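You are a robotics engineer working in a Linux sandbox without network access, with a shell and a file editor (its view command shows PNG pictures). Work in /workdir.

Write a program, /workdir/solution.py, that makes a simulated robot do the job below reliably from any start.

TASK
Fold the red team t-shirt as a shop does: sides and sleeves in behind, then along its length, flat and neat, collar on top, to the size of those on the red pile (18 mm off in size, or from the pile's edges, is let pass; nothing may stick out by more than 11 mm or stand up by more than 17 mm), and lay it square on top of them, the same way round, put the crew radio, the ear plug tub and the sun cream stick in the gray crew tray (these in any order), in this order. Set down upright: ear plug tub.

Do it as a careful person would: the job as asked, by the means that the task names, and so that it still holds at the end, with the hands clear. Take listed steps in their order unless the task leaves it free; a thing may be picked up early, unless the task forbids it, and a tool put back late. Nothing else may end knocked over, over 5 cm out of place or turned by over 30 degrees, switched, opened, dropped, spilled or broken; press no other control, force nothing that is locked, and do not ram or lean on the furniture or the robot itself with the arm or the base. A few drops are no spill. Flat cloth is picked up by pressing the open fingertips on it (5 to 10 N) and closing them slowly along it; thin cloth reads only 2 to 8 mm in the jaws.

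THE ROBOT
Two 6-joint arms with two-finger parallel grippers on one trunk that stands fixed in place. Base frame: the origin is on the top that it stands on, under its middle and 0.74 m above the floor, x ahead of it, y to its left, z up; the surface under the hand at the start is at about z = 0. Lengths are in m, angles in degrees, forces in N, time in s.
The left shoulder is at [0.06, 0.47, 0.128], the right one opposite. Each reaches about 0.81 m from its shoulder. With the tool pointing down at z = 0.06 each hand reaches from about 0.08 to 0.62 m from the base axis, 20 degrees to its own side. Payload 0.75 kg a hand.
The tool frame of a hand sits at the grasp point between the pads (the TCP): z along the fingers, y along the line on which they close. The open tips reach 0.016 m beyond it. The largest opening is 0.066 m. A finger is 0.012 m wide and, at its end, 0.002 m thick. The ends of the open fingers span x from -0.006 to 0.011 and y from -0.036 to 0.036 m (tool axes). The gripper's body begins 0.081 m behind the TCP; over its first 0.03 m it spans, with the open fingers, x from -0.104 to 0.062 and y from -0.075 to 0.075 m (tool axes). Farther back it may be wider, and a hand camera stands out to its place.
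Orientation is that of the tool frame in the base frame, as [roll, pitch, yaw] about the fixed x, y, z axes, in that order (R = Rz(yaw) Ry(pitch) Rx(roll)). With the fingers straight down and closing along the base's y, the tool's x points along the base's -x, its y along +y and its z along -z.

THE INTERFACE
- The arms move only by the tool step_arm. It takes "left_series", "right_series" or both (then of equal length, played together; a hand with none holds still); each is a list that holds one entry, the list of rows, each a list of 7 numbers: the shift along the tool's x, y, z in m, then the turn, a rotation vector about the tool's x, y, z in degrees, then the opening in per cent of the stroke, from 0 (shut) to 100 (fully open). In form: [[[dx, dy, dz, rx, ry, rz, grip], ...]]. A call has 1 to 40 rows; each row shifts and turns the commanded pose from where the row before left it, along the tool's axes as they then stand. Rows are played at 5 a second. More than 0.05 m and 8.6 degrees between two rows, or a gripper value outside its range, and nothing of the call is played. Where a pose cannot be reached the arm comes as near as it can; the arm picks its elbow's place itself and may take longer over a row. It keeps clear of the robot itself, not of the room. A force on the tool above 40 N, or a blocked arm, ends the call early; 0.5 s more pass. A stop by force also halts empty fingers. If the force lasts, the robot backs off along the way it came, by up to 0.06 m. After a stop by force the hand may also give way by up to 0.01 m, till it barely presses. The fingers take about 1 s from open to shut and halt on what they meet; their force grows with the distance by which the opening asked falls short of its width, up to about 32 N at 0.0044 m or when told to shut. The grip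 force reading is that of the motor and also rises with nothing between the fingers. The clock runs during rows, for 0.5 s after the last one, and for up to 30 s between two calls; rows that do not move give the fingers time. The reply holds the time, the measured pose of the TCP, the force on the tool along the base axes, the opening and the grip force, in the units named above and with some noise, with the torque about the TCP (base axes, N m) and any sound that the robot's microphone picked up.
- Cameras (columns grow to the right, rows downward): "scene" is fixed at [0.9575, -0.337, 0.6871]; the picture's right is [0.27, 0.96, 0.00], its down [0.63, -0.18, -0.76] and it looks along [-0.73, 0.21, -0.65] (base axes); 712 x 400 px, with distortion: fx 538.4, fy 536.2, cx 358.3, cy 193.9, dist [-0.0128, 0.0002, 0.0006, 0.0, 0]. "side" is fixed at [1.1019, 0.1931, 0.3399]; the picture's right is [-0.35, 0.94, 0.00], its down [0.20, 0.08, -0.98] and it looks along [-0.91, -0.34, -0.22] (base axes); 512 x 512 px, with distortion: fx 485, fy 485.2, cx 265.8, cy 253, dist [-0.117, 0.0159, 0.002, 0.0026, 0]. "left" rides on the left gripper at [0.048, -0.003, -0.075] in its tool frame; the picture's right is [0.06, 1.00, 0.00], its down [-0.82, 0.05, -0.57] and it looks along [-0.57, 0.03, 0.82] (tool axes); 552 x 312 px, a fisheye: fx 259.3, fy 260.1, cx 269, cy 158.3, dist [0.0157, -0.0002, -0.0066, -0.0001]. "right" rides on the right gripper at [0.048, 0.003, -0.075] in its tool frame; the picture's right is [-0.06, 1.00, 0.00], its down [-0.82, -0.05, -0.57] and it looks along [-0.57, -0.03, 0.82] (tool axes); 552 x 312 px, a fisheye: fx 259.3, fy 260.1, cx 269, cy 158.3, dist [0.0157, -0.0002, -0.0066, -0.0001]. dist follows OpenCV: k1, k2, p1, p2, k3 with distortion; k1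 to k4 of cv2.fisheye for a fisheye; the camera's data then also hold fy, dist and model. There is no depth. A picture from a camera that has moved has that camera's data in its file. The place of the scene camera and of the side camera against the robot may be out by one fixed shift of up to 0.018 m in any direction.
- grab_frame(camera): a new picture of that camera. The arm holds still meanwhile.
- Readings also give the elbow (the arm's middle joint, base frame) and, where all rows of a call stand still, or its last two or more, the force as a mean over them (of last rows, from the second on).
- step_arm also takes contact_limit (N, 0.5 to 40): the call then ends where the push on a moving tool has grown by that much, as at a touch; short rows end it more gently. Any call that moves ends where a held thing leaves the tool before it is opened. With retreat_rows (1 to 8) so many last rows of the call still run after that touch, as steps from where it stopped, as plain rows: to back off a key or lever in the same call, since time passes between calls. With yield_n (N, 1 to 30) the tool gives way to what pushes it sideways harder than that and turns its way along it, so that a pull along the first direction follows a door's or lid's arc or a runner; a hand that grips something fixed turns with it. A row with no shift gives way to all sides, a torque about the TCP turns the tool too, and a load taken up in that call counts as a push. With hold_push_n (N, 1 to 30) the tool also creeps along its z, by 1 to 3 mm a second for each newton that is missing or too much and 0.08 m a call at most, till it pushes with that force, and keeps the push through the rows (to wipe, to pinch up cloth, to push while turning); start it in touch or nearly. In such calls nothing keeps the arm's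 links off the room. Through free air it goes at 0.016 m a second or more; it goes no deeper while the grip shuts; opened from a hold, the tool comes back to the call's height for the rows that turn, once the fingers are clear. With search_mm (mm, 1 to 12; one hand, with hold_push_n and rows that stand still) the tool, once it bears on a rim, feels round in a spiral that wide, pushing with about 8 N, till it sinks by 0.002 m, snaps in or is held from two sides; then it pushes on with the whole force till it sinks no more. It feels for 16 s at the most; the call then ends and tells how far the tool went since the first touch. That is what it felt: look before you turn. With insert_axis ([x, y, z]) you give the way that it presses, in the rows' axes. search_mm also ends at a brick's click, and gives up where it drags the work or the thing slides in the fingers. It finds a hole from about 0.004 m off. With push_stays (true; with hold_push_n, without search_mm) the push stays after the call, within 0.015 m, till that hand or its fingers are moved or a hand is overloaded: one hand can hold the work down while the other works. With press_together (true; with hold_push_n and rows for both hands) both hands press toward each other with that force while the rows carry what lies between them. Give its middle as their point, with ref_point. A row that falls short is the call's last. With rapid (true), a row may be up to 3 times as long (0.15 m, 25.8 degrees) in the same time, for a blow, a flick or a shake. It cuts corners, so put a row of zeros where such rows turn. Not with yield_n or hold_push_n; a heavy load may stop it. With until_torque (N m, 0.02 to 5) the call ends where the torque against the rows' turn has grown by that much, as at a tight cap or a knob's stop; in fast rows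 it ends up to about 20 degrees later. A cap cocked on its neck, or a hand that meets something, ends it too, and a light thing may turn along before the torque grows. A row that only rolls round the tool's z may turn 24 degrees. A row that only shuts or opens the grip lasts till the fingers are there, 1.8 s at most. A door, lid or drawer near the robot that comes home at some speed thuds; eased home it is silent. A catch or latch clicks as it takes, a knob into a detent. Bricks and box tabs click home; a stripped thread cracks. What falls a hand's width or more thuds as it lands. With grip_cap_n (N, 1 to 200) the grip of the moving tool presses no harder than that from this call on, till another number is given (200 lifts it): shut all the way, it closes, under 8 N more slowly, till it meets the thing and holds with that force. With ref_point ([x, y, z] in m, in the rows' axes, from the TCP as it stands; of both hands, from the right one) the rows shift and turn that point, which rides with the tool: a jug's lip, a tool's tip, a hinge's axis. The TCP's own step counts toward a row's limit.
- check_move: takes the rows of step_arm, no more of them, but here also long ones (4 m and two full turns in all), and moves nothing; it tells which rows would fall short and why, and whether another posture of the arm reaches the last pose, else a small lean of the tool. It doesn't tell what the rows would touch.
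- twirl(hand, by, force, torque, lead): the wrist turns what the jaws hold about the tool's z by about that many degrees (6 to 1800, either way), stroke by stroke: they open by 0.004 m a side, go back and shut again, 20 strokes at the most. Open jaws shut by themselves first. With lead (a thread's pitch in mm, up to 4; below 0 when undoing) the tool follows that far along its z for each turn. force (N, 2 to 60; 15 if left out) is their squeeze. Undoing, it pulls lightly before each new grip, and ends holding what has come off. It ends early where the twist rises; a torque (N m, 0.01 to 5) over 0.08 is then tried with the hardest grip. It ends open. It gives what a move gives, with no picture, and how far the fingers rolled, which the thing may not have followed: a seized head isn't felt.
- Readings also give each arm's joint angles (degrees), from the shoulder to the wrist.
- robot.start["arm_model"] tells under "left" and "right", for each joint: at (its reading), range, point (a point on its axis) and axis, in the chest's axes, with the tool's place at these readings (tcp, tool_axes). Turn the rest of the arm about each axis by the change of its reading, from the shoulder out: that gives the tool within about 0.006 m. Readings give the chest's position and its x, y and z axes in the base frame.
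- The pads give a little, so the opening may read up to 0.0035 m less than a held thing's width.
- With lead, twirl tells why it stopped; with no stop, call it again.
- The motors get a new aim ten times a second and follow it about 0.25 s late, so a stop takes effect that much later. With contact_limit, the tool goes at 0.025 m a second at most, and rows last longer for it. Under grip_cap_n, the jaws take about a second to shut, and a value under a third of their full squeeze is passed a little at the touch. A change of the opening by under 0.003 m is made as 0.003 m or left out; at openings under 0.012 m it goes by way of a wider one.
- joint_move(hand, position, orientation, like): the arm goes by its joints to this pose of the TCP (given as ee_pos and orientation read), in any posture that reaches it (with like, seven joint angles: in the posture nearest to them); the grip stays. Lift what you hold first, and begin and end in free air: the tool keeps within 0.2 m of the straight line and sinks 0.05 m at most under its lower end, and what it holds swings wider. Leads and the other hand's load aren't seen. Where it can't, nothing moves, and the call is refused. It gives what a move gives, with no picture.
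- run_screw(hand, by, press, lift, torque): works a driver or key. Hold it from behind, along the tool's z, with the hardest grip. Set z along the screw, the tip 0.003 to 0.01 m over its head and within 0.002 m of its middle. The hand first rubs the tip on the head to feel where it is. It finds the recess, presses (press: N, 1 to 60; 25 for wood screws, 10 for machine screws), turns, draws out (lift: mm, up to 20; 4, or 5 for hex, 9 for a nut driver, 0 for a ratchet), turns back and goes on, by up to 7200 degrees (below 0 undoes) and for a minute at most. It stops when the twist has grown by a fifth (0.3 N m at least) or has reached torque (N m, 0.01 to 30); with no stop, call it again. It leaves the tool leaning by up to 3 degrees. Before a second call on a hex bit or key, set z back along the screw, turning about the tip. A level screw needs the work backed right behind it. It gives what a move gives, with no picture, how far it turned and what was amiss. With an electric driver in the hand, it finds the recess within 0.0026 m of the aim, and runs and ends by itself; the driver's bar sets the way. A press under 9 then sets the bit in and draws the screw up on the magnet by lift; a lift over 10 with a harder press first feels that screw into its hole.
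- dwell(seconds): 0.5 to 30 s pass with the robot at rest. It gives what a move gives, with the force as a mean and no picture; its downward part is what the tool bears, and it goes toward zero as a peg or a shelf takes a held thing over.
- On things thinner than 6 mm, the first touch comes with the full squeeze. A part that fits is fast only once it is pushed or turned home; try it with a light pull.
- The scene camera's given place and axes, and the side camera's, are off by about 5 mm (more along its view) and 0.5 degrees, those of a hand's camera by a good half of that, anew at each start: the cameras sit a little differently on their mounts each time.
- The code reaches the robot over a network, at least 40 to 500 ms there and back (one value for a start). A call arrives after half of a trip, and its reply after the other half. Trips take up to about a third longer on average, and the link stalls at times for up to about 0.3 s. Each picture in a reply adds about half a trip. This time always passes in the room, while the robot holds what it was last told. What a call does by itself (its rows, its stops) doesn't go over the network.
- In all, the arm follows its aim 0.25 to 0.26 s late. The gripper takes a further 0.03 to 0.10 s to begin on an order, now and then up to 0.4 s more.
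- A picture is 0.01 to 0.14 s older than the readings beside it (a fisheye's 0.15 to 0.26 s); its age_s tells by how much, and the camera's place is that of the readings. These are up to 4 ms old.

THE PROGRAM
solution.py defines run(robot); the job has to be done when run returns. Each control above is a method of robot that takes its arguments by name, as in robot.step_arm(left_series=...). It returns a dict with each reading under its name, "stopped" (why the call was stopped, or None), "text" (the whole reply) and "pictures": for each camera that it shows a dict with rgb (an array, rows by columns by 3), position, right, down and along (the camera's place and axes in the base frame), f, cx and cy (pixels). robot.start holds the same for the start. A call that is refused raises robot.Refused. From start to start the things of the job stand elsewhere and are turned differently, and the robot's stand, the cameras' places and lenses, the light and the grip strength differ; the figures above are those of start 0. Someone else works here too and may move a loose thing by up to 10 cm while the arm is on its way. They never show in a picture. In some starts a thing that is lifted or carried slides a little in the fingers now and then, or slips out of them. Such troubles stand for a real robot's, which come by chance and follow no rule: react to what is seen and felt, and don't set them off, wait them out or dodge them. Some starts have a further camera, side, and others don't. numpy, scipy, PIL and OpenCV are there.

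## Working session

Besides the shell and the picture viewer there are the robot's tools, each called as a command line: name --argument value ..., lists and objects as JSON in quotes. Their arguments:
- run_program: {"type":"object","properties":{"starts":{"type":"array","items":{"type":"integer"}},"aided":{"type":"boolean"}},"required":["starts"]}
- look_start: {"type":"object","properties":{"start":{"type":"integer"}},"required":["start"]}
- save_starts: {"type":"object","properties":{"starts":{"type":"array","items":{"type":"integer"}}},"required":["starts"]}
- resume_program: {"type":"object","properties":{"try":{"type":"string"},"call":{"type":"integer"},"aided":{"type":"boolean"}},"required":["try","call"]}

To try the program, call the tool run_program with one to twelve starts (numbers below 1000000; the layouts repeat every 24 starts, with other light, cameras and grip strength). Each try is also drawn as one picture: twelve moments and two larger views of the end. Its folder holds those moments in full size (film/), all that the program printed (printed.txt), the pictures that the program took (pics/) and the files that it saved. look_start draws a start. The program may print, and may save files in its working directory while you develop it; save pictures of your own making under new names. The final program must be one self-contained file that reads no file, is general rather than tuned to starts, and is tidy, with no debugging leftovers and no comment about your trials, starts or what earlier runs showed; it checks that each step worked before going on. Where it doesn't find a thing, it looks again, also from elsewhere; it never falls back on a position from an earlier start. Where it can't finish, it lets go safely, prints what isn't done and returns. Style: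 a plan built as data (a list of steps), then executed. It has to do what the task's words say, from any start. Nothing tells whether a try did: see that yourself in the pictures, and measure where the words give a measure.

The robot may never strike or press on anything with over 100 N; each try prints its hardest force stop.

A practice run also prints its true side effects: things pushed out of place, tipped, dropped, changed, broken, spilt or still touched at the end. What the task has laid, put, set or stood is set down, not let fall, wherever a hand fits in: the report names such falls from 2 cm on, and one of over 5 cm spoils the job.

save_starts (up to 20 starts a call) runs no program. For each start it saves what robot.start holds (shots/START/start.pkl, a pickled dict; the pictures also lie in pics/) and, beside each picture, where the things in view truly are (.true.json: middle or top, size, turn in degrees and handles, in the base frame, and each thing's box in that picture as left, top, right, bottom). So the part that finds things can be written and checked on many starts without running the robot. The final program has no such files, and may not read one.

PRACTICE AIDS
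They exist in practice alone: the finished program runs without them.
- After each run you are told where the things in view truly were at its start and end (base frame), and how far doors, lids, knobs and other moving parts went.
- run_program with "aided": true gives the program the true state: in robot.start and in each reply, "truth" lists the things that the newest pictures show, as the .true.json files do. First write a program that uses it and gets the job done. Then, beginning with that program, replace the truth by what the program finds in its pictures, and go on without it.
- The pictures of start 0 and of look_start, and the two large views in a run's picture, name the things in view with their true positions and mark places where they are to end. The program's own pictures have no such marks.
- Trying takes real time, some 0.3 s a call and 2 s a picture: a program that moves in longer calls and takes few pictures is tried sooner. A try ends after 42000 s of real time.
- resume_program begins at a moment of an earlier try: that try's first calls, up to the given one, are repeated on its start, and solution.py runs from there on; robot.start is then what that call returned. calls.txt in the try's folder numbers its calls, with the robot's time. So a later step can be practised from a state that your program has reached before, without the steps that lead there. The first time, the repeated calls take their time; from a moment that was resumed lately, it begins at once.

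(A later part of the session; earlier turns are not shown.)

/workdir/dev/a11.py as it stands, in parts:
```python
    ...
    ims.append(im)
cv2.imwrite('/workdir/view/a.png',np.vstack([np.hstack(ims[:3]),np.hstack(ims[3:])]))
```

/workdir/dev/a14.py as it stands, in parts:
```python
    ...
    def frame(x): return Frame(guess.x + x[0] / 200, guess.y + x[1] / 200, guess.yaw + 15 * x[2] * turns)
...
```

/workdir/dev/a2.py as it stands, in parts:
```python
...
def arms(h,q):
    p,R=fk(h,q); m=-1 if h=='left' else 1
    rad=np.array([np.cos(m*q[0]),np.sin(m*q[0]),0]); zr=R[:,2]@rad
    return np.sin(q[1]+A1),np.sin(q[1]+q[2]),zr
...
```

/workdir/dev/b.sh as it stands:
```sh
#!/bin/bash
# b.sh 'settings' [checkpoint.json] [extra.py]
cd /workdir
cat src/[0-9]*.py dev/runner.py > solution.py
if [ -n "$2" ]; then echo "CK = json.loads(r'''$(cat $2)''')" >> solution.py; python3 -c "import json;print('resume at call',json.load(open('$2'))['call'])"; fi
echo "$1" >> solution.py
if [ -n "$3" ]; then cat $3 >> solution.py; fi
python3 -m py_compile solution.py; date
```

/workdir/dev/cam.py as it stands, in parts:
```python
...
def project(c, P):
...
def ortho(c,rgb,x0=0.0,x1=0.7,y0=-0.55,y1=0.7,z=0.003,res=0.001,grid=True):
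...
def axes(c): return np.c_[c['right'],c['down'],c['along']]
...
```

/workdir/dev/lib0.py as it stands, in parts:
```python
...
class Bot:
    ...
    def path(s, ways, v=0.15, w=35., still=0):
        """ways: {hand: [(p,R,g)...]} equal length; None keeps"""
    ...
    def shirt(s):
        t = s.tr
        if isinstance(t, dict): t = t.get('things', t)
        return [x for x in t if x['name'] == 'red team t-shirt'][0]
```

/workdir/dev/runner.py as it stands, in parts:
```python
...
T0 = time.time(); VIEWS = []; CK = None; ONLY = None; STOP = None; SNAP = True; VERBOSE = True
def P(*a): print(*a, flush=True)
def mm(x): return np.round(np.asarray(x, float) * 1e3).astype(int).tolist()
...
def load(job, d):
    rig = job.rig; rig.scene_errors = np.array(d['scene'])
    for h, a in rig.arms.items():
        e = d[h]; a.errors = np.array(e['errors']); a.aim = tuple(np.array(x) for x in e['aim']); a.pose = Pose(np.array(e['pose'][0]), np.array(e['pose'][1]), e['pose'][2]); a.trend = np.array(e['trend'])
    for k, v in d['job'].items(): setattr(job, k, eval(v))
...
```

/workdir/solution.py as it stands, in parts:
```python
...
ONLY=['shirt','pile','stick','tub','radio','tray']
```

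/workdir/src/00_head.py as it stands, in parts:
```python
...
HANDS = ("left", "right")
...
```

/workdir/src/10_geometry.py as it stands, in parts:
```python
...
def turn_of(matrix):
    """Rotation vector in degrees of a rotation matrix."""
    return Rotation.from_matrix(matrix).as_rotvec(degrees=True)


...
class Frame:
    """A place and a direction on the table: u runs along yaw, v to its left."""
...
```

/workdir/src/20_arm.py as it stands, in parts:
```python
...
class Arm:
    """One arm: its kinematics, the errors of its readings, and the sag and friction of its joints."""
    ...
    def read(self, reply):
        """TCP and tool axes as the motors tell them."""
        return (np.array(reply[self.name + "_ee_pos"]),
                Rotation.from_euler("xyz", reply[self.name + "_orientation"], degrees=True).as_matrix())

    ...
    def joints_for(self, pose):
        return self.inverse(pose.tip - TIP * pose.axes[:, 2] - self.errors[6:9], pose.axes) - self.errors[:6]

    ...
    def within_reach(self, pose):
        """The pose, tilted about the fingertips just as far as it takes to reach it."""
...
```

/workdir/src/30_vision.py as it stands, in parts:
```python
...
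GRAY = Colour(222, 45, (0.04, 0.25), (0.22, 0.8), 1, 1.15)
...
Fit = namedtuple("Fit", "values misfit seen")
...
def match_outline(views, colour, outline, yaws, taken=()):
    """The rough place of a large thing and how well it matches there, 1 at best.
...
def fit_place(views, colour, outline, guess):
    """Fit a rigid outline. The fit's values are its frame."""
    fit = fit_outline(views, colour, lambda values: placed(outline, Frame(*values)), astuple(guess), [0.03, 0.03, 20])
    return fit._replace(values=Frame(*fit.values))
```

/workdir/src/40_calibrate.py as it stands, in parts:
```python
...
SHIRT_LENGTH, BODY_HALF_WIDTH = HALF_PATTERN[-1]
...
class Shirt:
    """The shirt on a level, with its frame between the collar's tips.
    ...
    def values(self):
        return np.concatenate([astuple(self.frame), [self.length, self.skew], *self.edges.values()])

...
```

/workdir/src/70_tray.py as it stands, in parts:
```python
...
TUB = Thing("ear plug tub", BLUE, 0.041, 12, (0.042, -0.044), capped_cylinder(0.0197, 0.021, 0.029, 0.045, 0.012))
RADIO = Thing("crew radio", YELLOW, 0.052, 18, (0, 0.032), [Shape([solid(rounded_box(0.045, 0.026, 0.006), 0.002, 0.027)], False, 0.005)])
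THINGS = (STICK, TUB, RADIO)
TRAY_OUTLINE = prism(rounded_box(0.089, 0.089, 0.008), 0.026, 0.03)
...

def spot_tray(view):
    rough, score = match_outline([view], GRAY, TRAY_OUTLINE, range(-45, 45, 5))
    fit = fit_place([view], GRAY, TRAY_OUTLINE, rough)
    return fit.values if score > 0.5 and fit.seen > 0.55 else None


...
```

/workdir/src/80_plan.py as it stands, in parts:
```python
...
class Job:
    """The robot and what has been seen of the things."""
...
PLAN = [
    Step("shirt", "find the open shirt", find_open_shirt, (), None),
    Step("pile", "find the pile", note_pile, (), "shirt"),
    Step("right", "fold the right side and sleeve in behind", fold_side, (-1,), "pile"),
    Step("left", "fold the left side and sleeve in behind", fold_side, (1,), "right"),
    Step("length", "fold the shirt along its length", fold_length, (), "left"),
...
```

run_program --starts '[100,101,102]' --aided true

```text
start 100: the program ran to its end; ended at 135 s after 98 calls; force stops 0; side effects: none; picture: runs/041_start100/film.png
truly, at the start (base frame, m): red team t-shirt middle [0.321, 0.05, 0.002], its own corners (two of the hem, then the upper outer ends) [[0.581, -0.132, 0.002], [0.581, 0.232, 0.003], [0.194, 0.324, 0.003], [0.194, -0.224, 0.003]], the middle of its top edge [0.097, 0.05, 0.002], 100% lying open; crew radio middle [0.504, -0.226, 0.015], turned 84.0 degrees; gray crew tray top [0.335, -0.35, 0.004], turned 90.0 degrees; ear plug tub middle [0.504, -0.359, 0.023], turned 110.0 degrees; sun cream stick middle [0.48, -0.448, 0.035], turned 98.0 degrees; folded team t-shirt middle [0.397, 0.485, 0.031], turned 78.0 degrees; folded team t-shirt middle [0.399, 0.486, 0.01], turned 75.0 degrees; gray crew tray middle [0.335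, -0.35, 0.015], turned 90.0 degrees
truly, at the end (base frame, m): red team t-shirt middle [0.321, 0.05, 0.002], its own corners (two of the hem, then the upper outer ends) [[0.581, -0.132, 0.002], [0.581, 0.232, 0.003], [0.194, 0.324, 0.003], [0.194, -0.224, 0.003]], the middle of its top edge [0.097, 0.05, 0.002], 100% lying open; crew radio middle [0.318, -0.318, 0.019], turned 90.0 degrees; gray crew tray top [0.335, -0.35, 0.004], turned 90.0 degrees; ear plug tub middle [0.376, -0.393, 0.027], turned 150.0 degrees; sun cream stick middle [0.288, -0.398, 0.039], turned 108.0 degrees; gray crew tray middle [0.335, -0.35, 0.015], turned 90.0 degrees; folded team t-shirt middle [0.397, 0.485, 0.031], turned 78.0 degrees; folded team t-shirt middle [0.399, 0.486, 0.01], turned 75.0 degrees
] w58.5
   match (335,-350,0.0) 0.68
   tray guess (335,-350,0.0) fit (335,-347,0.1) misfit 0.6 seen 0.65 [view 2]
   spot sun cream stick (287,-396,0.0) [view 2]
   spot ear plug tub (377,-392,0.0) [view 2]
   spot crew radio (521,-223,177.0) [view 2]
== radio t=105 real=106 call=76
   match (335,-350,0.0) 0.68
   tray guess (335,-350,0.0) fit (335,-347,0.1) misfit 0.6 seen 0.67 [view 0]
   spot sun cream stick (287,-396,0.0) [view 0]
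   spot ear plug tub (377,-392,0.0) [view 0]
   spot crew radio (522,-223,-3.9) [view 0]
   spot crew radio (518,-225,-6.1) [view 1]
   take #82 t=114.0 r [520, -226, 6] e[0, -1, 1] F[1, 1, 2] w65.6
   take #83 t=115.8 r [520, -226, 5] e[0, -1, 0] F[-4, -2, 5] w51.7
   set_down #84 t=117.0 r [519, -226, 49] e[-1, -1, -2] F[1, 1, -5] w51.7
   set_down #85 t=119.6 r [335, -317, 50] e[-2, -2, -1] F[6, 3, -2] w51.7
   set_down #86 t=121.6 r [335, -316, 14] e[-2, -1, 7] F[-4, -2, 22] w51.7
   raise_hand #87 t=123.0 r [335, -317, 8] e[-2, -1, 1] F[0, 0, 4] w65.6
   match (335,-350,0.0) 0.52
   tray guess (335,-350,0.0) fit (335,-348,0.0) misfit 0.6 seen 0.68 [view 2]
   spot sun cream stick (288,-396,0.0) [view 2]
   spot ear plug tub (377,-392,0.0) [view 2]
   spot crew radio (333,-315,-0.1) [view 2]
== tray t=127 real=129 call=90
   match (335,-350,0.0) 0.66
   tray guess (335,-350,0.0) fit (335,-348,0.2) misfit 0.6 seen 0.67 [view 0]
   spot sun cream stick (287,-397,0.0) [view 0]
   spot ear plug tub (377,-392,0.0) [view 0]
   spot crew radio (333,-315,0.3) [view 0]
   match (330,-350,0.0) 0.66
   tray guess (330,-350,0.0) fit (335,-348,0.2) misfit 0.6 seen 0.67 [view 1]
   spot sun cream stick (287,-397,0.0) [view 1]
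   spot ear plug tub (377,-392,0.0) [view 1]
   spot crew radio (333,-315,179.3) [view 1]
   match (335,-350,0.0) 0.52
   tray guess (335,-350,0.0) fit (335,-348,0.1) misfit 0.7 seen 0.70 [view 2]
   spot sun cream stick (287,-396,0.0) [view 2]
   spot ear plug tub (377,-392,0.0) [view 2]
   spot crew radio (333,-315,-0.5) [view 2]
   TRUE shirt corners [[581, 232, 3], [194, 324, 3], [194, -224, 3], [581, -132, 2]] own [[581, -132, 2], [581, 232, 3], [194, 324, 3], [194, -224, 3]] neck [97, 50, 2] top 0.007
   TRUE crew radio [318, -318, 19] 90.0 0
   TRUE ear plug tub [376, -393, 27] 150.0 0
   TRUE sun cream stick [288, -398, 39] 108.0 0
   TRUE gray crew tray [335, -350, 15] 90.0 0
   TRUE folded team t-shirt [397, 485, 31] 78.0 0
   TRUE folded team t-shirt [399, 486, 10] 75.0 0
== end t=133 real=141 call=98

start 101: the program ran to its end; ended at 171 s after 98 calls; force stops 0; side effects: none; picture: runs/041_start101/film.png
truly, at the start (base frame, m): red team t-shirt middle [0.321, 0.05, 0.002], its own corners (two of the hem, then the upper outer ends) [[0.581, -0.132, 0.002], [0.581, 0.232, 0.003], [0.194, 0.324, 0.003], [0.194, -0.224, 0.003]], the middle of its top edge [0.097, 0.05, 0.002], 100% lying open; crew radio middle [0.503, -0.244, 0.015], turned 109.0 degrees; gray crew tray top [0.335, -0.35, 0.004], turned 90.0 degrees; ear plug tub middle [0.556, -0.337, 0.023], turned 82.0 degrees; sun cream stick middle [0.512, -0.41, 0.035], turned 86.0 degrees; folded team t-shirt middle [0.386, 0.475, 0.031], turned 94.0 degrees; folded team t-shirt middle [0.386, 0.469, 0.01], turned 92.0 degrees; gray crew tray middle [0.335, -0.35, 0.015], turned 90.0 degrees
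truly, at the end (base frame, m): red team t-shirt middle [0.321, 0.05, 0.002], its own corners (two of the hem, then the upper outer ends) [[0.581, -0.132, 0.002], [0.581, 0.232, 0.003], [0.194, 0.324, 0.003], [0.194, -0.224, 0.003]], the middle of its top edge [0.097, 0.05, 0.002], 100% lying open; crew radio middle [0.321, -0.319, 0.019], turned 91.0 degrees; gray crew tray top [0.335, -0.35, 0.004], turned 90.0 degrees; ear plug tub middle [0.378, -0.397, 0.027], turned 122.0 degrees; sun cream stick middle [0.29, -0.4, 0.039], turned 97.0 degrees; folded team t-shirt middle [0.386, 0.475, 0.031], turned 94.0 degrees; gray crew tray middle [0.335, -0.35, 0.015], turned 90.0 degrees; folded team t-shirt middle [0.386, 0.469, 0.01], turned 92.0 degrees
F[2, 0, 0] w58.9
   match (330,-350,0.0) 0.72
   tray guess (330,-350,0.0) fit (332,-349,0.3) misfit 1.0 seen 0.71 [view 2]
   spot sun cream stick (286,-400,0.0) [view 2]
   spot ear plug tub (375,-397,0.0) [view 2]
   spot crew radio (514,-237,19.1) [view 2]
== radio t=133 real=131 call=76
   match (330,-350,0.0) 0.72
   tray guess (330,-350,0.0) fit (332,-349,0.0) misfit 1.2 seen 0.78 [view 0]
   spot sun cream stick (285,-401,0.0) [view 0]
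   spot ear plug tub (375,-396,0.0) [view 0]
   spot crew radio (515,-236,19.9) [view 0]
   spot crew radio (514,-236,198.4) [view 1]
   take #82 t=144.7 r [514, -236, 6] e[-1, 0, 1] F[1, 0, 2] w65.9
   take #83 t=147.2 r [514, -236, 4] e[-2, -1, -1] F[-7, -3, 1] w51.5
   set_down #84 t=148.7 r [514, -238, 46] e[-1, -2, -5] F[1, 1, -6] w51.5
   set_down #85 t=151.6 r [335, -319, 51] e[1, -2, 0] F[7, 3, -2] w51.5
   set_down #86 t=153.9 r [334, -317, 8] e[0, 0, 1] F[1, -1, 5] w51.5
   raise_hand #87 t=156.0 r [334, -317, 8] e[1, 0, 1] F[3, 1, 0] w65.5
   match (330,-350,0.0) 0.72
   tray guess (330,-350,0.0) fit (332,-349,0.3) misfit 0.8 seen 0.73 [view 2]
   spot sun cream stick (286,-400,0.0) [view 2]
   spot ear plug tub (375,-397,0.0) [view 2]
   spot crew radio (333,-318,0.1) [view 2]
== tray t=160 real=158 call=90
   match (330,-350,0.0) 0.72
   tray guess (330,-350,0.0) fit (332,-349,0.2) misfit 1.1 seen 0.76 [view 0]
   spot sun cream stick (286,-401,0.0) [view 0]
   spot ear plug tub (375,-397,0.0) [view 0]
   spot crew radio (333,-317,-0.9) [view 0]
   match (330,-350,0.0) 0.72
   tray guess (330,-350,0.0) fit (332,-349,0.1) misfit 1.0 seen 0.74 [view 1]
   spot sun cream stick (285,-401,0.0) [view 1]
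   spot ear plug tub (375,-397,0.0) [view 1]
   spot crew radio (333,-318,179.8) [view 1]
   match (330,-350,0.0) 0.72
   tray guess (330,-350,0.0) fit (332,-349,0.1) misfit 1.0 seen 0.77 [view 2]
   spot sun cream stick (286,-401,0.0) [view 2]
   spot ear plug tub (375,-397,0.0) [view 2]
   spot crew radio (333,-318,0.3) [view 2]
   TRUE shirt corners [[581, 232, 3], [194, 324, 3], [194, -224, 3], [581, -132, 2]] own [[581, -132, 2], [581, 232, 3], [194, 324, 3], [194, -224, 3]] neck [97, 50, 2] top 0.007
   TRUE crew radio [321, -319, 19] 91.0 0
   TRUE ear plug tub [378, -397, 27] 122.0 0
   TRUE sun cream stick [290, -400, 39] 97.0 0
   TRUE folded team t-shirt [386, 475, 31] 94.0 0
   TRUE gray crew tray [335, -350, 15] 90.0 0
   TRUE folded team t-shirt [386, 469, 10] 92.0 0
== end t=169 real=170 call=98

start 102: the program ran to its end; ended at 177 s after 108 calls; force stops 0; side effects: none; picture: runs/041_start102/film.png
truly, at the start (base frame, m): red team t-shirt middle [0.321, 0.05, 0.002], its own corners (two of the hem, then the upper outer ends) [[0.581, -0.132, 0.002], [0.581, 0.232, 0.003], [0.194, 0.324, 0.003], [0.194, -0.224, 0.003]], the middle of its top edge [0.097, 0.05, 0.002], 100% lying open; crew radio middle [0.505, -0.224, 0.015], turned 74.0 degrees; gray crew tray top [0.335, -0.35, 0.004], turned 90.0 degrees; ear plug tub middle [0.508, -0.324, 0.023], turned 78.0 degrees; sun cream stick middle [0.516, -0.421, 0.035], turned 109.0 degrees; folded team t-shirt middle [0.322, 0.493, 0.031], turned 117.0 degrees; folded team t-shirt middle [0.325, 0.491, 0.01], turned 115.0 degrees; gray crew tray middle [0.335, -0.35, 0.015], turned 90.0 degrees
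truly, at the end (base frame, m): red team t-shirt middle [0.321, 0.05, 0.002], its own corners (two of the hem, then the upper outer ends) [[0.581, -0.132, 0.002], [0.581, 0.232, 0.003], [0.194, 0.324, 0.003], [0.194, -0.224, 0.003]], the middle of its top edge [0.097, 0.05, 0.002], 100% lying open; crew radio middle [0.319, -0.32, 0.019], turned 90.0 degrees; gray crew tray top [0.335, -0.35, 0.004], turned 90.0 degrees; ear plug tub middle [0.376, -0.393, 0.027], turned 118.0 degrees; sun cream stick middle [0.288, -0.4, 0.039], turned 119.0 degrees; folded team t-shirt middle [0.322, 0.493, 0.031], turned 117.0 degrees; folded team t-shirt middle [0.325, 0.491, 0.01], turned 115.0 degrees; gray crew tray middle [0.335, -0.35, 0.015], turned 90.0 degrees
]
   spot crew radio (336,-318,-0.6) [view 2]
   match (335,-345,-5.0) 0.28
   tray guess (335,-345,-5.0) fit (334,-351,0.4) misfit 0.4 seen 0.34 [view 3]
   spot sun cream stick None [view 3]
   spot ear plug tub None [view 3]
   spot crew radio (335,-320,2.0) [view 3]
   match (340,-345,0.0) 0.38
   tray guess (340,-345,0.0) fit (337,-344,0.1) misfit 0.5 seen 0.28 [view 4]
   spot sun cream stick (288,-407,0.0) [view 4]
   spot ear plug tub None [view 4]
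   spot crew radio (334,-323,181.8) [view 4]
   match (340,-350,0.0) 0.45
   tray guess (340,-350,0.0) fit (337,-348,0.6) misfit 0.4 seen 0.68 [view 5]
   spot sun cream stick (287,-397,0.0) [view 5]
   spot ear plug tub (378,-390,0.0) [view 5]
   spot crew radio (335,-314,2.4) [view 5]
   match (335,-355,5.0) 0.40
   tray guess (335,-355,5.0) fit (335,-349,-0.2) misfit 0.9 seen 0.62 [view 6]
   spot sun cream stick (283,-397,0.0) [view 6]
   spot ear plug tub (375,-390,0.0) [view 6]
   spot crew radio (333,-307,-17.2) [view 6]
   match (330,-350,0.0) 0.60
   tray guess (330,-350,0.0) fit (336,-350,0.7) misfit 1.0 seen 0.59 [view 7]
   spot sun cream stick (291,-402,0.0) [view 7]
   spot ear plug tub (382,-395,0.0) [view 7]
   spot crew radio (337,-319,180.2) [view 7]
== tray t=168 real=168 call=100
   match (335,-350,5.0) 0.51
   tray guess (335,-350,5.0) fit (336,-350,-0.1) misfit 0.5 seen 0.67 [view 0]
   spot sun cream stick (288,-401,0.0) [view 0]
   spot ear plug tub (379,-393,0.0) [view 0]
   spot crew radio (336,-319,-0.2) [view 0]
   match (335,-350,5.0) 0.51
   tray guess (335,-350,5.0) fit (336,-349,0.1) misfit 0.6 seen 0.74 [view 1]
   spot sun cream stick (288,-401,0.0) [view 1]
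   spot ear plug tub (379,-393,0.0) [view 1]
   spot crew radio (336,-319,179.7) [view 1]
   match (335,-350,5.0) 0.66
   tray guess (335,-350,5.0) fit (336,-349,0.1) misfit 0.7 seen 0.70 [view 2]
   spot sun cream stick (288,-401,0.0) [view 2]
   spot ear plug tub (378,-393,0.0) [view 2]
   spot crew radio (336,-319,179.7) [view 2]
   TRUE shirt corners [[581, 232, 3], [194, 324, 3], [194, -224, 3], [581, -132, 2]] own [[581, -132, 2], [581, 232, 3], [194, 324, 3], [194, -224, 3]] neck [97, 50, 2] top 0.007
   TRUE crew radio [319, -320, 19] 90.0 0
   TRUE ear plug tub [376, -393, 27] 118.0 0
   TRUE sun cream stick [288, -400, 39] 119.0 0
   TRUE folded team t-shirt [322, 493, 31] 117.0 0
   TRUE folded team t-shirt [325, 491, 10] 115.0 0
   TRUE gray crew tray [335, -350, 15] 90.0 0
== end t=175 real=180 call=108
```

```bash
cd /workdir && grep -hE "==|take|set_down|raise|pile|open shirt|STOP|Not" runs/041_start100/printed.txt | head -50; grep -hE "pile|open shirt|STOP|Not|set_down" runs/041_start10[12]/printed.txt; cat > dev/sv.py <<'EOF'
import sys, glob, pickle, cv2, numpy as np, os
sys.path.insert(0,'dev'); from cam import *
# sv.py run cols H item...   item = [run/]tag:index[,index..][:o[:z]] (o = ortho)   env B, CR
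run,cols,H=sys.argv[1],int(sys.argv[2]),int(sys.argv[3])
B=[float(x) for x in os.environ.get('B','0.05,0.68,-0.25,0.35').split(',')]
CR=os.environ.get('CR')
ims=[]
for it in sys.argv[4:]:
    r=run
    if '/' in it: r,it=it.split('/')
    d=sorted(glob.glob(f'runs/{r}*') or glob.glob(f'runs/{run[:3]}_start{r}'))[0]
    p=it.split(':'); vs=pickle.load(open(f'{d}/{p[0]}.pkl','rb'))
    for i in (range(len(vs)) if len(p)<2 or p[1]=='' else [int(x) for x in p[1].split(',')]):
        if i>=len(vs): continue
        c=vs[i]; im=c['rgb']
        if len(p)>2: im=ortho(c,im,*B,z=float(p[3]) if len(p)>3 else 0.004,res=(B[1]-B[0])/H)
        elif CR and c['name'] in ('scene','side'):
            P=project(c,[[x,y,z] for x in B[:2] for y in B[2:] for z in (0,float(CR))]); lo=np.maximum(P.min(0),0).astype(int); hi=P.max(0).astype(int)
            im=im[lo[1]:hi[1],lo[0]:hi[0]]
        im=cv2.resize(im,(int(im.shape[1]*H/im.shape[0]),H),interpolation=cv2.INTER_CUBIC)
        im=np.clip(255*(im/255.)**0.8*(1.15 if im.mean()<110 else 1.0),0,255).astype(np.uint8)[:,:,::-1].copy()
        cv2.putText(im,f'{d[5:].replace("_start","/")} {p[0]}:{i} {c["name"]}',(4,H-8),0,0.5,(0,255,255),1); ims.append(im)
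rows=[np.hstack(ims[i:i+cols]) for i in range(0,len(ims),cols)]
W=max(r.shape[1] for r in rows)
cv2.imwrite('view/a.png',np.vstack([np.pad(r,((0,0),(0,W-r.shape[1]),(0,0))) for r in rows]))
EOF
cat > dev/go.sh <<'EOF'
#!/bin/bash
# go.sh cols H items... : show the newest run
cd /workdir; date; R=$(ls runs | tail -1 | cut -c1-3); rm -f view/a.png; python3 dev/sv.py $R "$@"
EOF
dev/go.sh 3 280 100/radio 102/radio:1,2 102/tub:1
```

```text
== shirt t=0 real=0 call=0
   open shirt (79,52,0.0) len 504 skew 0 
== pile t=56 real=56 call=43
   pile guess (400,485,-15.0) fit (398,487,-12.5) misfit 0.6 seen 1.00 [view 1]
== stick t=62 real=62 call=48
   take #54 t=69.8 r [483, -445, 23] e[-1, 0, 1] F[1, 1, 3] w66.0
   take #55 t=72.6 r [482, -445, 21] e[-2, 0, -1] F[-2, 0, 4] w35.2
   set_down #56 t=73.8 r [483, -445, 67] e[-1, 0, -1] F[1, 0, -6] w35.2
   set_down #57 t=76.4 r [291, -398, 68] e[-1, -3, 0] F[5, 2, 0] w35.2
   set_down #58 t=78.4 r [289, -396, 24] e[-2, -1, 0] F[-1, -2, 9] w35.2
   raise_hand #59 t=79.8 r [289, -395, 24] e[-2, -1, 0] F[1, 0, 3] w53.2
== tub t=83 real=83 call=62
   take #68 t=91.5 r [505, -356, 12] e[-1, 0, 0] F[0, 1, 2] w66.0
   take #69 t=94.0 r [505, -357, 10] e[-2, -1, -2] F[-2, -1, 4] w40.5
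   set_down #70 t=95.2 r [505, -357, 58] e[-1, -1, 0] F[0, 0, -5] w40.5
   set_down #71 t=97.2 r [379, -391, 58] e[0, -1, 0] F[8, 3, -1] w40.5
   set_down #72 t=99.3 r [377, -391, 14] e[-1, -1, 0] F[1, 1, 5] w40.5
   raise_hand #73 t=100.7 r [377, -391, 13] e[-1, -1, -1] F[1, 1, 2] w58.5
== radio t=105 real=106 call=76
   take #82 t=114.0 r [520, -226, 6] e[0, -1, 1] F[1, 1, 2] w65.6
   take #83 t=115.8 r [520, -226, 5] e[0, -1, 0] F[-4, -2, 5] w51.7
   set_down #84 t=117.0 r [519, -226, 49] e[-1, -1, -2] F[1, 1, -5] w51.7
   set_down #85 t=119.6 r [335, -317, 50] e[-2, -2, -1] F[6, 3, -2] w51.7
   set_down #86 t=121.6 r [335, -316, 14] e[-2, -1, 7] F[-4, -2, 22] w51.7
   raise_hand #87 t=123.0 r [335, -317, 8] e[-2, -1, 1] F[0, 0, 4] w65.6
== tray t=127 real=129 call=90
== end t=133 real=141 call=98
   open shirt (75,51,0.1) len 504 skew 0 
== pile t=71 real=68 call=43
   pile guess (380,480,5.0) fit (383,477,4.2) misfit 0.5 seen 0.97 [view 1]
   set_down #56 t=93.1 r [508, -406, 67] e[-4, 0, -1] F[1, 1, -5] w34.7
   set_down #57 t=96.2 r [287, -400, 69] e[-2, -4, 1] F[5, 1, -2] w34.7
   set_down #58 t=98.5 r [287, -398, 26] e[-1, -2, 2] F[-4, 0, 16] w34.7
   set_down #70 t=120.3 r [554, -336, 58] e[-1, -2, 0] F[2, 1, -4] w41.0
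   set_down #71 t=123.0 r [375, -393, 58] e[0, -2, 0] F[5, 2, -2] w41.0
   set_down #72 t=125.3 r [376, -393, 15] e[1, -2, 1] F[0, 0, 11] w41.0
   set_down #84 t=148.7 r [514, -238, 46] e[-1, -2, -5] F[1, 1, -6] w51.5
   set_down #85 t=151.6 r [335, -319, 51] e[1, -2, 0] F[7, 3, -2] w51.5
   set_down #86 t=153.9 r [334, -317, 8] e[0, 0, 1] F[1, -1, 5] w51.5
   open shirt (80,49,0.1) len 504 skew 0 
== pile t=65 real=64 call=43
   pile guess (325,495,25.0) fit (322,494,27.4) misfit 0.7 seen 0.96 [view 1]
   set_down #56 t=87.3 r [518, -420, 66] e[-2, -1, -2] F[1, -1, -5] w35.0
   set_down #57 t=90.3 r [292, -398, 68] e[0, -2, 0] F[6, 1, -1] w35.0
   set_down #58 t=92.5 r [292, -397, 25] e[-1, -1, 1] F[-1, 0, 12] w35.0
   set_down #70 t=112.9 r [510, -324, 56] e[-2, -1, -2] F[1, 1, -4] w40.9
   set_down #71 t=115.3 r [379, -392, 58] e[-1, 0, 0] F[8, 2, -1] w40.9
   set_down #72 t=117.5 r [378, -392, 14] e[-1, 0, 0] F[2, 0, 2] w40.9
   set_down #84 t=137.8 r [521, -229, 47] e[-1, 0, -4] F[2, 0, -6] w51.5
   set_down #85 t=140.6 r [338, -318, 49] e[0, -1, -2] F[7, 3, -2] w51.5
   set_down #86 t=142.8 r [337, -317, 7] e[-1, 0, 0] F[1, 0, 9] w51.5
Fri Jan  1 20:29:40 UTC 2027
```

View /workdir/view/a.png

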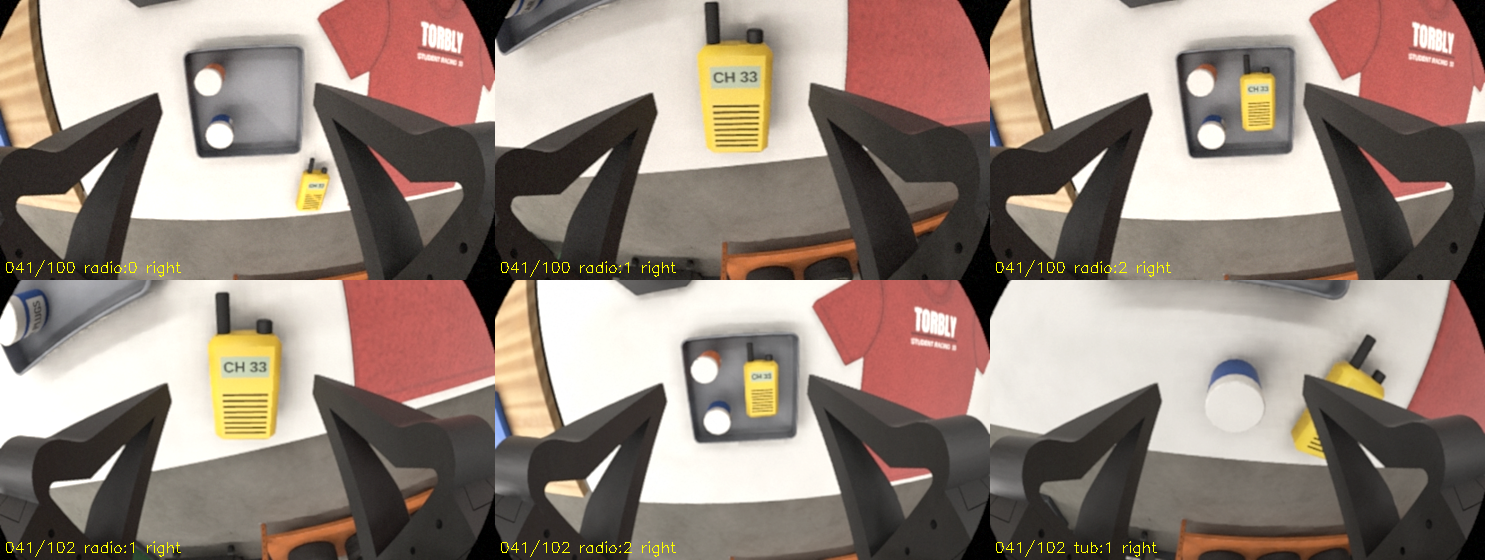

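```bash
cd /workdir && python3 - <<'EOF'
s=open('src/70_tray.py').read()
s=s.replace('''def spot_tray(view):
    rough, score = match_outline([view], GRAY, TRAY_OUTLINE, range(-45, 45, 5))
    fit = fit_place([view], GRAY, TRAY_OUTLINE, rough)
    return fit.values if score > 0.5 and fit.seen > 0.55 else None
''','''def spot_tray(view):
    rough, score = match_outline([view], GRAY, TRAY_OUTLINE, range(-45, 45, 5))
    fit = fit_place([view], GRAY, TRAY_OUTLINE, rough)
    return fit.values if score > 0.3 and fit.seen > 0.6 else None
''').replace('YELLOW, 0.052, 18,','YELLOW, 0.052, 25,')
open('src/70_tray.py','w').write(s)
s=open('dev/runner.py').read()
s=s.replace("def P(*a): print(*a, flush=True)","LOG = open('log.txt', 'w')\ndef P(*a):\n    print(*a, file=LOG, flush=True)\n    if str(a[0]).startswith(('Not done', '== end', '   STOP', '   REFUSED')): print(*a, flush=True)")
open('dev/runner.py','w').write(s)
EOF
cat > dev/dry.py <<'EOF'
import glob, json, sys, os
exec(''.join(open(f).read() for f in sorted(glob.glob('/workdir/src/[0-9]*.py'))))
np.set_printoptions(linewidth=200, suppress=True, precision=3)
LIM = np.array([(-175, 175), (-104, 70), (2, 178), (-175, 175), (-105, 126), (-175, 175)])
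def layout(s):
    T = json.load(open(sorted(glob.glob(f'/workdir/shots/{s}/pics/*scene*.true.json'))[0]))['things']
    sh = [t for t in T if t['name'] == 'red team t-shirt'][0]; p = max((t for t in T if 'folded' in t['name']), key=lambda t: t['centre'][2])
    return Frame(sh['own_corners'][0][0] - SHIRT_LENGTH, sh['centre'][1], 0), Frame(*p['centre'][:2], p['yaw'] - 90), T
class Dry(Rig):
    def __init__(s):
        s.arms = {n: Arm(n) for n in HANDS}; s.log = []
        for a in s.arms.values(): a.pose = a.rest_pose
    def where(s, h): p = s.arms[h].pose; return p._replace(tip=p.tip)
    def width(s, h): return 0.006
    def jump(s, h, p): s.arms[h].pose = p
    def look(s, c): return None
    def play(s, rows, **o):
        for h, poses in rows.items():
            a = s.arms[h]
            for p in poses:
                r = a.within_reach(p); q = a.joints_for(r); s.log.append((h, q, np.linalg.norm(turn_of(r.axes.T @ p.axes)), r)); a.pose = r
def find_shirt(job, expected): job.shirt = expected; return expected
def find_pile(job, outline=None): return job.pile
def feel_table(rig): return dict.fromkeys(HANDS, 0.004)
def fit_shirt(views, guess): return Fit(guess, 0.5, 1)
if __name__ == '__main__':
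  for s in (list(map(int, sys.argv[1:])) or range(24)):
    F, Pl, T = layout(s); job = Job(Dry(), Shirt(F), Pl, Pl); out = []
    for step in PLAN:
        if step.name in ('shirt', 'pile', 'stick', 'tub', 'radio', 'tray'): continue
        job.rig.log = []
        try: step.action(job, *step.arguments)
        except Failed as e: out.append(f'{step.name} FAILED {e}')
        for h in HANDS:
            L = [l for l in job.rig.log if l[0] == h]
            if not L: continue
            Q = np.array([l[1] for l in L]); m = np.minimum(Q - LIM[:, 0], LIM[:, 1] - Q).min(0); tilt = max(l[2] for l in L); jumpq = np.abs(np.diff(Q, axis=0)).max() if len(Q) > 1 else 0
            if m.min() < 2 or tilt > 12 or jumpq > 25: out.append(f'{step.name}/{h[0]} q{m.argmin()+1}:{m.min():.0f} tilt {tilt:.0f} dq {jumpq:.0f}')
        if step.name in ('length',): out.append(f'pkg({job.shirt.frame.x:.3f},{job.shirt.frame.y:.3f})')
        if step.name in ('fetch', 'return'): out.append(f'{step.name}({job.pile.x:.3f},{job.pile.y:.3f},{job.pile.yaw:.0f})')
    print(s, f'x0 {F.x:.3f} y {F.y:.2f} pile({Pl.x:.3f},{Pl.y:.3f},{Pl.yaw:.0f})', '; '.join(out), flush=True)
EOF
time python3 dev/dry.py
```

```text
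Traceback (most recent call last):
  File "/workdir/dev/dry.py", line 28, in <module>
    F, Pl, T = layout(s); job = Job(Dry(), Shirt(F), Pl, Pl); out = []
               ~~~~~~^^^
  File "/workdir/dev/dry.py", line 7, in layout
    sh = [t for t in T if t['name'] == 'red team t-shirt'][0]; p = max((t for t in T if 'folded' in t['name']), key=lambda t: t['centre'][2])
                                                                   ~~~^^^^^^^^^^^^^^^^^^^^^^^^^^^^^^^^^^^^^^^^^^^^^^^^^^^^^^^^^^^^^^^^^^^^^^^
ValueError: max() iterable argument is empty

real	0m0.344s
user	0m0.515s
sys	0m0.032s
```

```bash
cd /workdir && sed -i "s|T = json.load(open(sorted(glob.glob(f'/workdir/shots/{s}/pics/\*scene\*.true.json'))\[0\]))\['things'\]|T = sum((json.load(open(f))['things'] for f in glob.glob(f'/workdir/shots/{s}/pics/*.true.json')), [])|" dev/dry.py && python3 - <<'EOF'
import glob,json
for s in range(24):
    T=sum((json.load(open(f))['things'] for f in glob.glob(f'/workdir/shots/{s}/pics/*.true.json')), [])
    if s==0: print({t['name'] for t in T}); print([t for t in T if 'folded' in t['name'] or 'pile' in t['name']][:2])
    if not any('folded' in t['name'] for t in T): print(s,'no pile')
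EOF
```

```text
{'gray crew tray', 'sun cream stick', 'crew radio', 'red team t-shirt', 'ear plug tub'}
[]
0 no pile
3 no pile
7 no pile
9 no pile
11 no pile
14 no pile
21 no pile
```

```bash
cd /workdir && python3 - <<'EOF'
s=open('dev/dry.py').read()
s=s.replace("key=lambda t: t['centre'][2])","key=lambda t: t['centre'][2], default={'centre': {0: (.33,.53), 3: (.40,.48), 7: (.45,.5), 9: (.37,.53), 11: (.4,.5), 14: (.35,.42), 21: (.36,.52)}.get(s), 'yaw': {0: 117, 9: 72}.get(s, 95)})")
open('dev/dry.py','w').write(s)
EOF
time python3 dev/dry.py
```

```text
0 x0 0.077 y 0.10 pile(0.330,0.530,27) right/l q2:14 tilt 13 dq 17; left/r q2:14 tilt 15 dq 19; pkg(0.303,0.035); fetch(0.377,0.208,-11); return/l q5:8 tilt 15 dq 8; return(0.330,0.530,27)
1 x0 0.077 y 0.05 pile(0.359,0.490,1) right/l q2:14 tilt 13 dq 17; left/r q2:14 tilt 15 dq 19; pkg(0.303,0.035); fetch(0.307,0.297,-19); return(0.353,0.491,-0)
2 x0 0.077 y 0.00 pile(0.406,0.400,-1) right/l q2:15 tilt 14 dq 17; right/r q2:17 tilt 12 dq 14; left/r q2:14 tilt 15 dq 17; pkg(0.303,0.035); fetch(0.365,0.264,-21); return(0.398,0.401,-2)
3 x0 0.077 y 0.10 pile(0.400,0.480,5) right/l q2:14 tilt 13 dq 17; left/r q2:14 tilt 15 dq 19; pkg(0.303,0.035); fetch(0.349,0.277,-21); return(0.392,0.481,4)
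4 x0 0.077 y 0.05 pile(0.397,0.485,-12) right/l q2:14 tilt 13 dq 17; left/r q2:14 tilt 15 dq 19; pkg(0.303,0.035); fetch(0.319,0.293,-20); return(0.395,0.486,-12)
5 x0 0.077 y 0.05 pile(0.386,0.475,4) right/l q2:14 tilt 13 dq 17; left/r q2:14 tilt 15 dq 19; pkg(0.303,0.035); fetch(0.327,0.294,-22); return(0.370,0.477,2)
6 x0 0.077 y 0.05 pile(0.322,0.493,27) right/l q2:14 tilt 13 dq 17; left/r q2:14 tilt 15 dq 19; pkg(0.303,0.035); fetch(0.367,0.202,-8); return/l q5:8 tilt 17 dq 9; return(0.322,0.493,27)
7 x0 0.127 y 0.05 pile(0.450,0.500,5) right/l q2:14 tilt 15 dq 17; left/r q2:14 tilt 15 dq 17; length/l q2:13 tilt 13 dq 16; length/r q2:12 tilt 13 dq 16; pkg(0.353,0.035); fetch(0.391,0.229,-17); return(0.449,0.500,5)
8 x0 0.077 y 0.05 pile(0.359,0.476,-20) right/l q2:14 tilt 13 dq 17; left/r q2:14 tilt 15 dq 19; pkg(0.303,0.035); fetch(0.278,0.318,-22); return(0.356,0.477,-20)
9 x0 0.127 y 0.10 pile(0.370,0.530,-18) right/l q2:14 tilt 15 dq 17; left/r q2:14 tilt 15 dq 17; length/l q2:13 tilt 13 dq 16; length/r q2:12 tilt 13 dq 16; pkg(0.353,0.035); fetch(0.269,0.322,-22); return(0.368,0.531,-18)
10 x0 0.077 y 0.05 pile(0.397,0.475,18) right/l q2:14 tilt 13 dq 17; left/r q2:14 tilt 15 dq 19; pkg(0.303,0.035); fetch(0.380,0.206,-13); return(0.390,0.475,17)
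11 x0 0.077 y 0.10 pile(0.400,0.500,5) right/l q2:14 tilt 13 dq 17; left/r q2:14 tilt 15 dq 19; pkg(0.303,0.035); fetch(0.345,0.279,-21); return(0.394,0.501,4)
12 x0 0.077 y 0.05 pile(0.402,0.454,-2) right/l q2:14 tilt 13 dq 17; left/r q2:14 tilt 15 dq 19; pkg(0.303,0.035); fetch(0.346,0.279,-21); return(0.396,0.455,-3)
13 x0 0.127 y 0.05 pile(0.477,0.426,-3) right/l q2:14 tilt 15 dq 17; left/r q2:14 tilt 15 dq 17; length/l q2:13 tilt 13 dq 16; length/r q2:12 tilt 13 dq 16; pkg(0.353,0.035); fetch(0.413,0.214,-18); return(0.475,0.427,-4)
14 x0 0.077 y 0.00 pile(0.350,0.420,5) right/l q2:15 tilt 14 dq 17; right/r q2:17 tilt 12 dq 14; left/r q2:14 tilt 15 dq 17; pkg(0.303,0.035); fetch(0.321,0.290,-20); return(0.341,0.421,4)
15 x0 0.127 y 0.05 pile(0.414,0.472,5) right/l q2:14 tilt 15 dq 17; left/r q2:14 tilt 15 dq 17; length/l q2:13 tilt 13 dq 16; length/r q2:12 tilt 13 dq 16; pkg(0.353,0.035); fetch(0.362,0.271,-22); return(0.407,0.473,4)
16 x0 0.077 y 0.05 pile(0.380,0.485,-17) right/l q2:14 tilt 13 dq 17; left/r q2:14 tilt 15 dq 19; pkg(0.303,0.035); fetch(0.297,0.308,-21); return(0.378,0.486,-17)
17 x0 0.077 y 0.05 pile(0.350,0.502,19) right/l q2:14 tilt 13 dq 17; left/r q2:14 tilt 15 dq 19; pkg(0.303,0.035); fetch(0.320,0.291,-20); return(0.335,0.502,16)
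18 x0 0.077 y 0.00 pile(0.405,0.422,-13) right/l q2:15 tilt 14 dq 17; right/r q2:17 tilt 12 dq 14; left/r q2:14 tilt 15 dq 17; pkg(0.303,0.035); fetch(0.345,0.280,-21); return(0.400,0.424,-14)
19 x0 0.127 y 0.05 pile(0.381,0.474,7) right/l q2:14 tilt 15 dq 17; left/r q2:14 tilt 15 dq 17; length/l q2:13 tilt 13 dq 16; length/r q2:12 tilt 13 dq 16; pkg(0.353,0.035); fetch(0.329,0.288,-21); return(0.367,0.476,5)
20 x0 0.077 y 0.10 pile(0.329,0.533,24) right/l q2:14 tilt 13 dq 17; left/r q2:14 tilt 15 dq 19; pkg(0.303,0.035); fetch(0.301,0.319,-27); return(0.316,0.535,19)
21 x0 0.077 y 0.05 pile(0.360,0.520,5) right/l q2:14 tilt 13 dq 17; left/r q2:14 tilt 15 dq 19; pkg(0.303,0.035); fetch(0.308,0.296,-19); return(0.355,0.521,4)
22 x0 0.127 y 0.05 pile(0.382,0.471,13) right/l q2:14 tilt 15 dq 17; left/r q2:14 tilt 15 dq 17; length/l q2:13 tilt 13 dq 16; length/r q2:12 tilt 13 dq 16; pkg(0.353,0.035); fetch(0.342,0.301,-28); return(0.369,0.474,9)
23 x0 0.127 y 0.10 pile(0.429,0.519,15) right/l q2:14 tilt 15 dq 17; left/r q2:14 tilt 15 dq 17; length/l q2:13 tilt 13 dq 16; length/r q2:12 tilt 13 dq 16; pkg(0.353,0.035); fetch(0.396,0.215,-15); return(0.428,0.519,15)
real	0m8.963s
user	0m9.105s
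sys	0m0.052s
```

```bash
cd /workdir && dev/b.sh "STOP='return'"
```

```text
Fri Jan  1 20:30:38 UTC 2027
```

run_program --starts '[101]' --aided true

```text
start 101: the program ran to its end; ended at 285 s after 139 calls; force stops 0; side effects: te pile was pushed out of place; picture: runs/042_start101/film.png
truly, at the start (base frame, m): red team t-shirt middle [0.321, 0.05, 0.002], its own corners (two of the hem, then the upper outer ends) [[0.581, -0.132, 0.002], [0.581, 0.232, 0.003], [0.194, 0.324, 0.003], [0.194, -0.224, 0.003]], the middle of its top edge [0.097, 0.05, 0.002], 100% lying open; crew radio middle [0.503, -0.244, 0.015], turned 109.0 degrees; gray crew tray top [0.335, -0.35, 0.004], turned 90.0 degrees; ear plug tub middle [0.556, -0.337, 0.023], turned 82.0 degrees; sun cream stick middle [0.512, -0.41, 0.035], turned 86.0 degrees; folded team t-shirt middle [0.386, 0.475, 0.031], turned 94.0 degrees; folded team t-shirt middle [0.386, 0.469, 0.01], turned 92.0 degrees; gray crew tray middle [0.335, -0.35, 0.015], turned 90.0 degrees
truly, at the end (base frame, m): red team t-shirt middle [0.325, 0.267, 0.058], its own corners (two of the hem, then the upper outer ends) [[0.249, 0.228, 0.043], [0.336, 0.114, 0.009], [0.348, 0.342, 0.042], [0.266, 0.303, 0.043]], the middle of its top edge [0.202, 0.33, 0.043], 30% lying open; crew radio middle [0.503, -0.244, 0.015], turned 109.0 degrees; gray crew tray top [0.335, -0.35, 0.004], turned 90.0 degrees; ear plug tub middle [0.556, -0.337, 0.023], turned 82.0 degrees; sun cream stick middle [0.512, -0.41, 0.035], turned 86.0 degrees; folded team t-shirt middle [0.301, 0.3, 0.031], turned 73.0 degrees; folded team t-shirt middle [0.304, 0.299, 0.01], turned 71.0 degrees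; gray crew tray middle [0.335, -0.35, 0.015], turned 90.0 degrees
Not done: lay the shirt square on the pile (the shirt does not lie square on the pile)
== end t=283 real=1178 call=139
```

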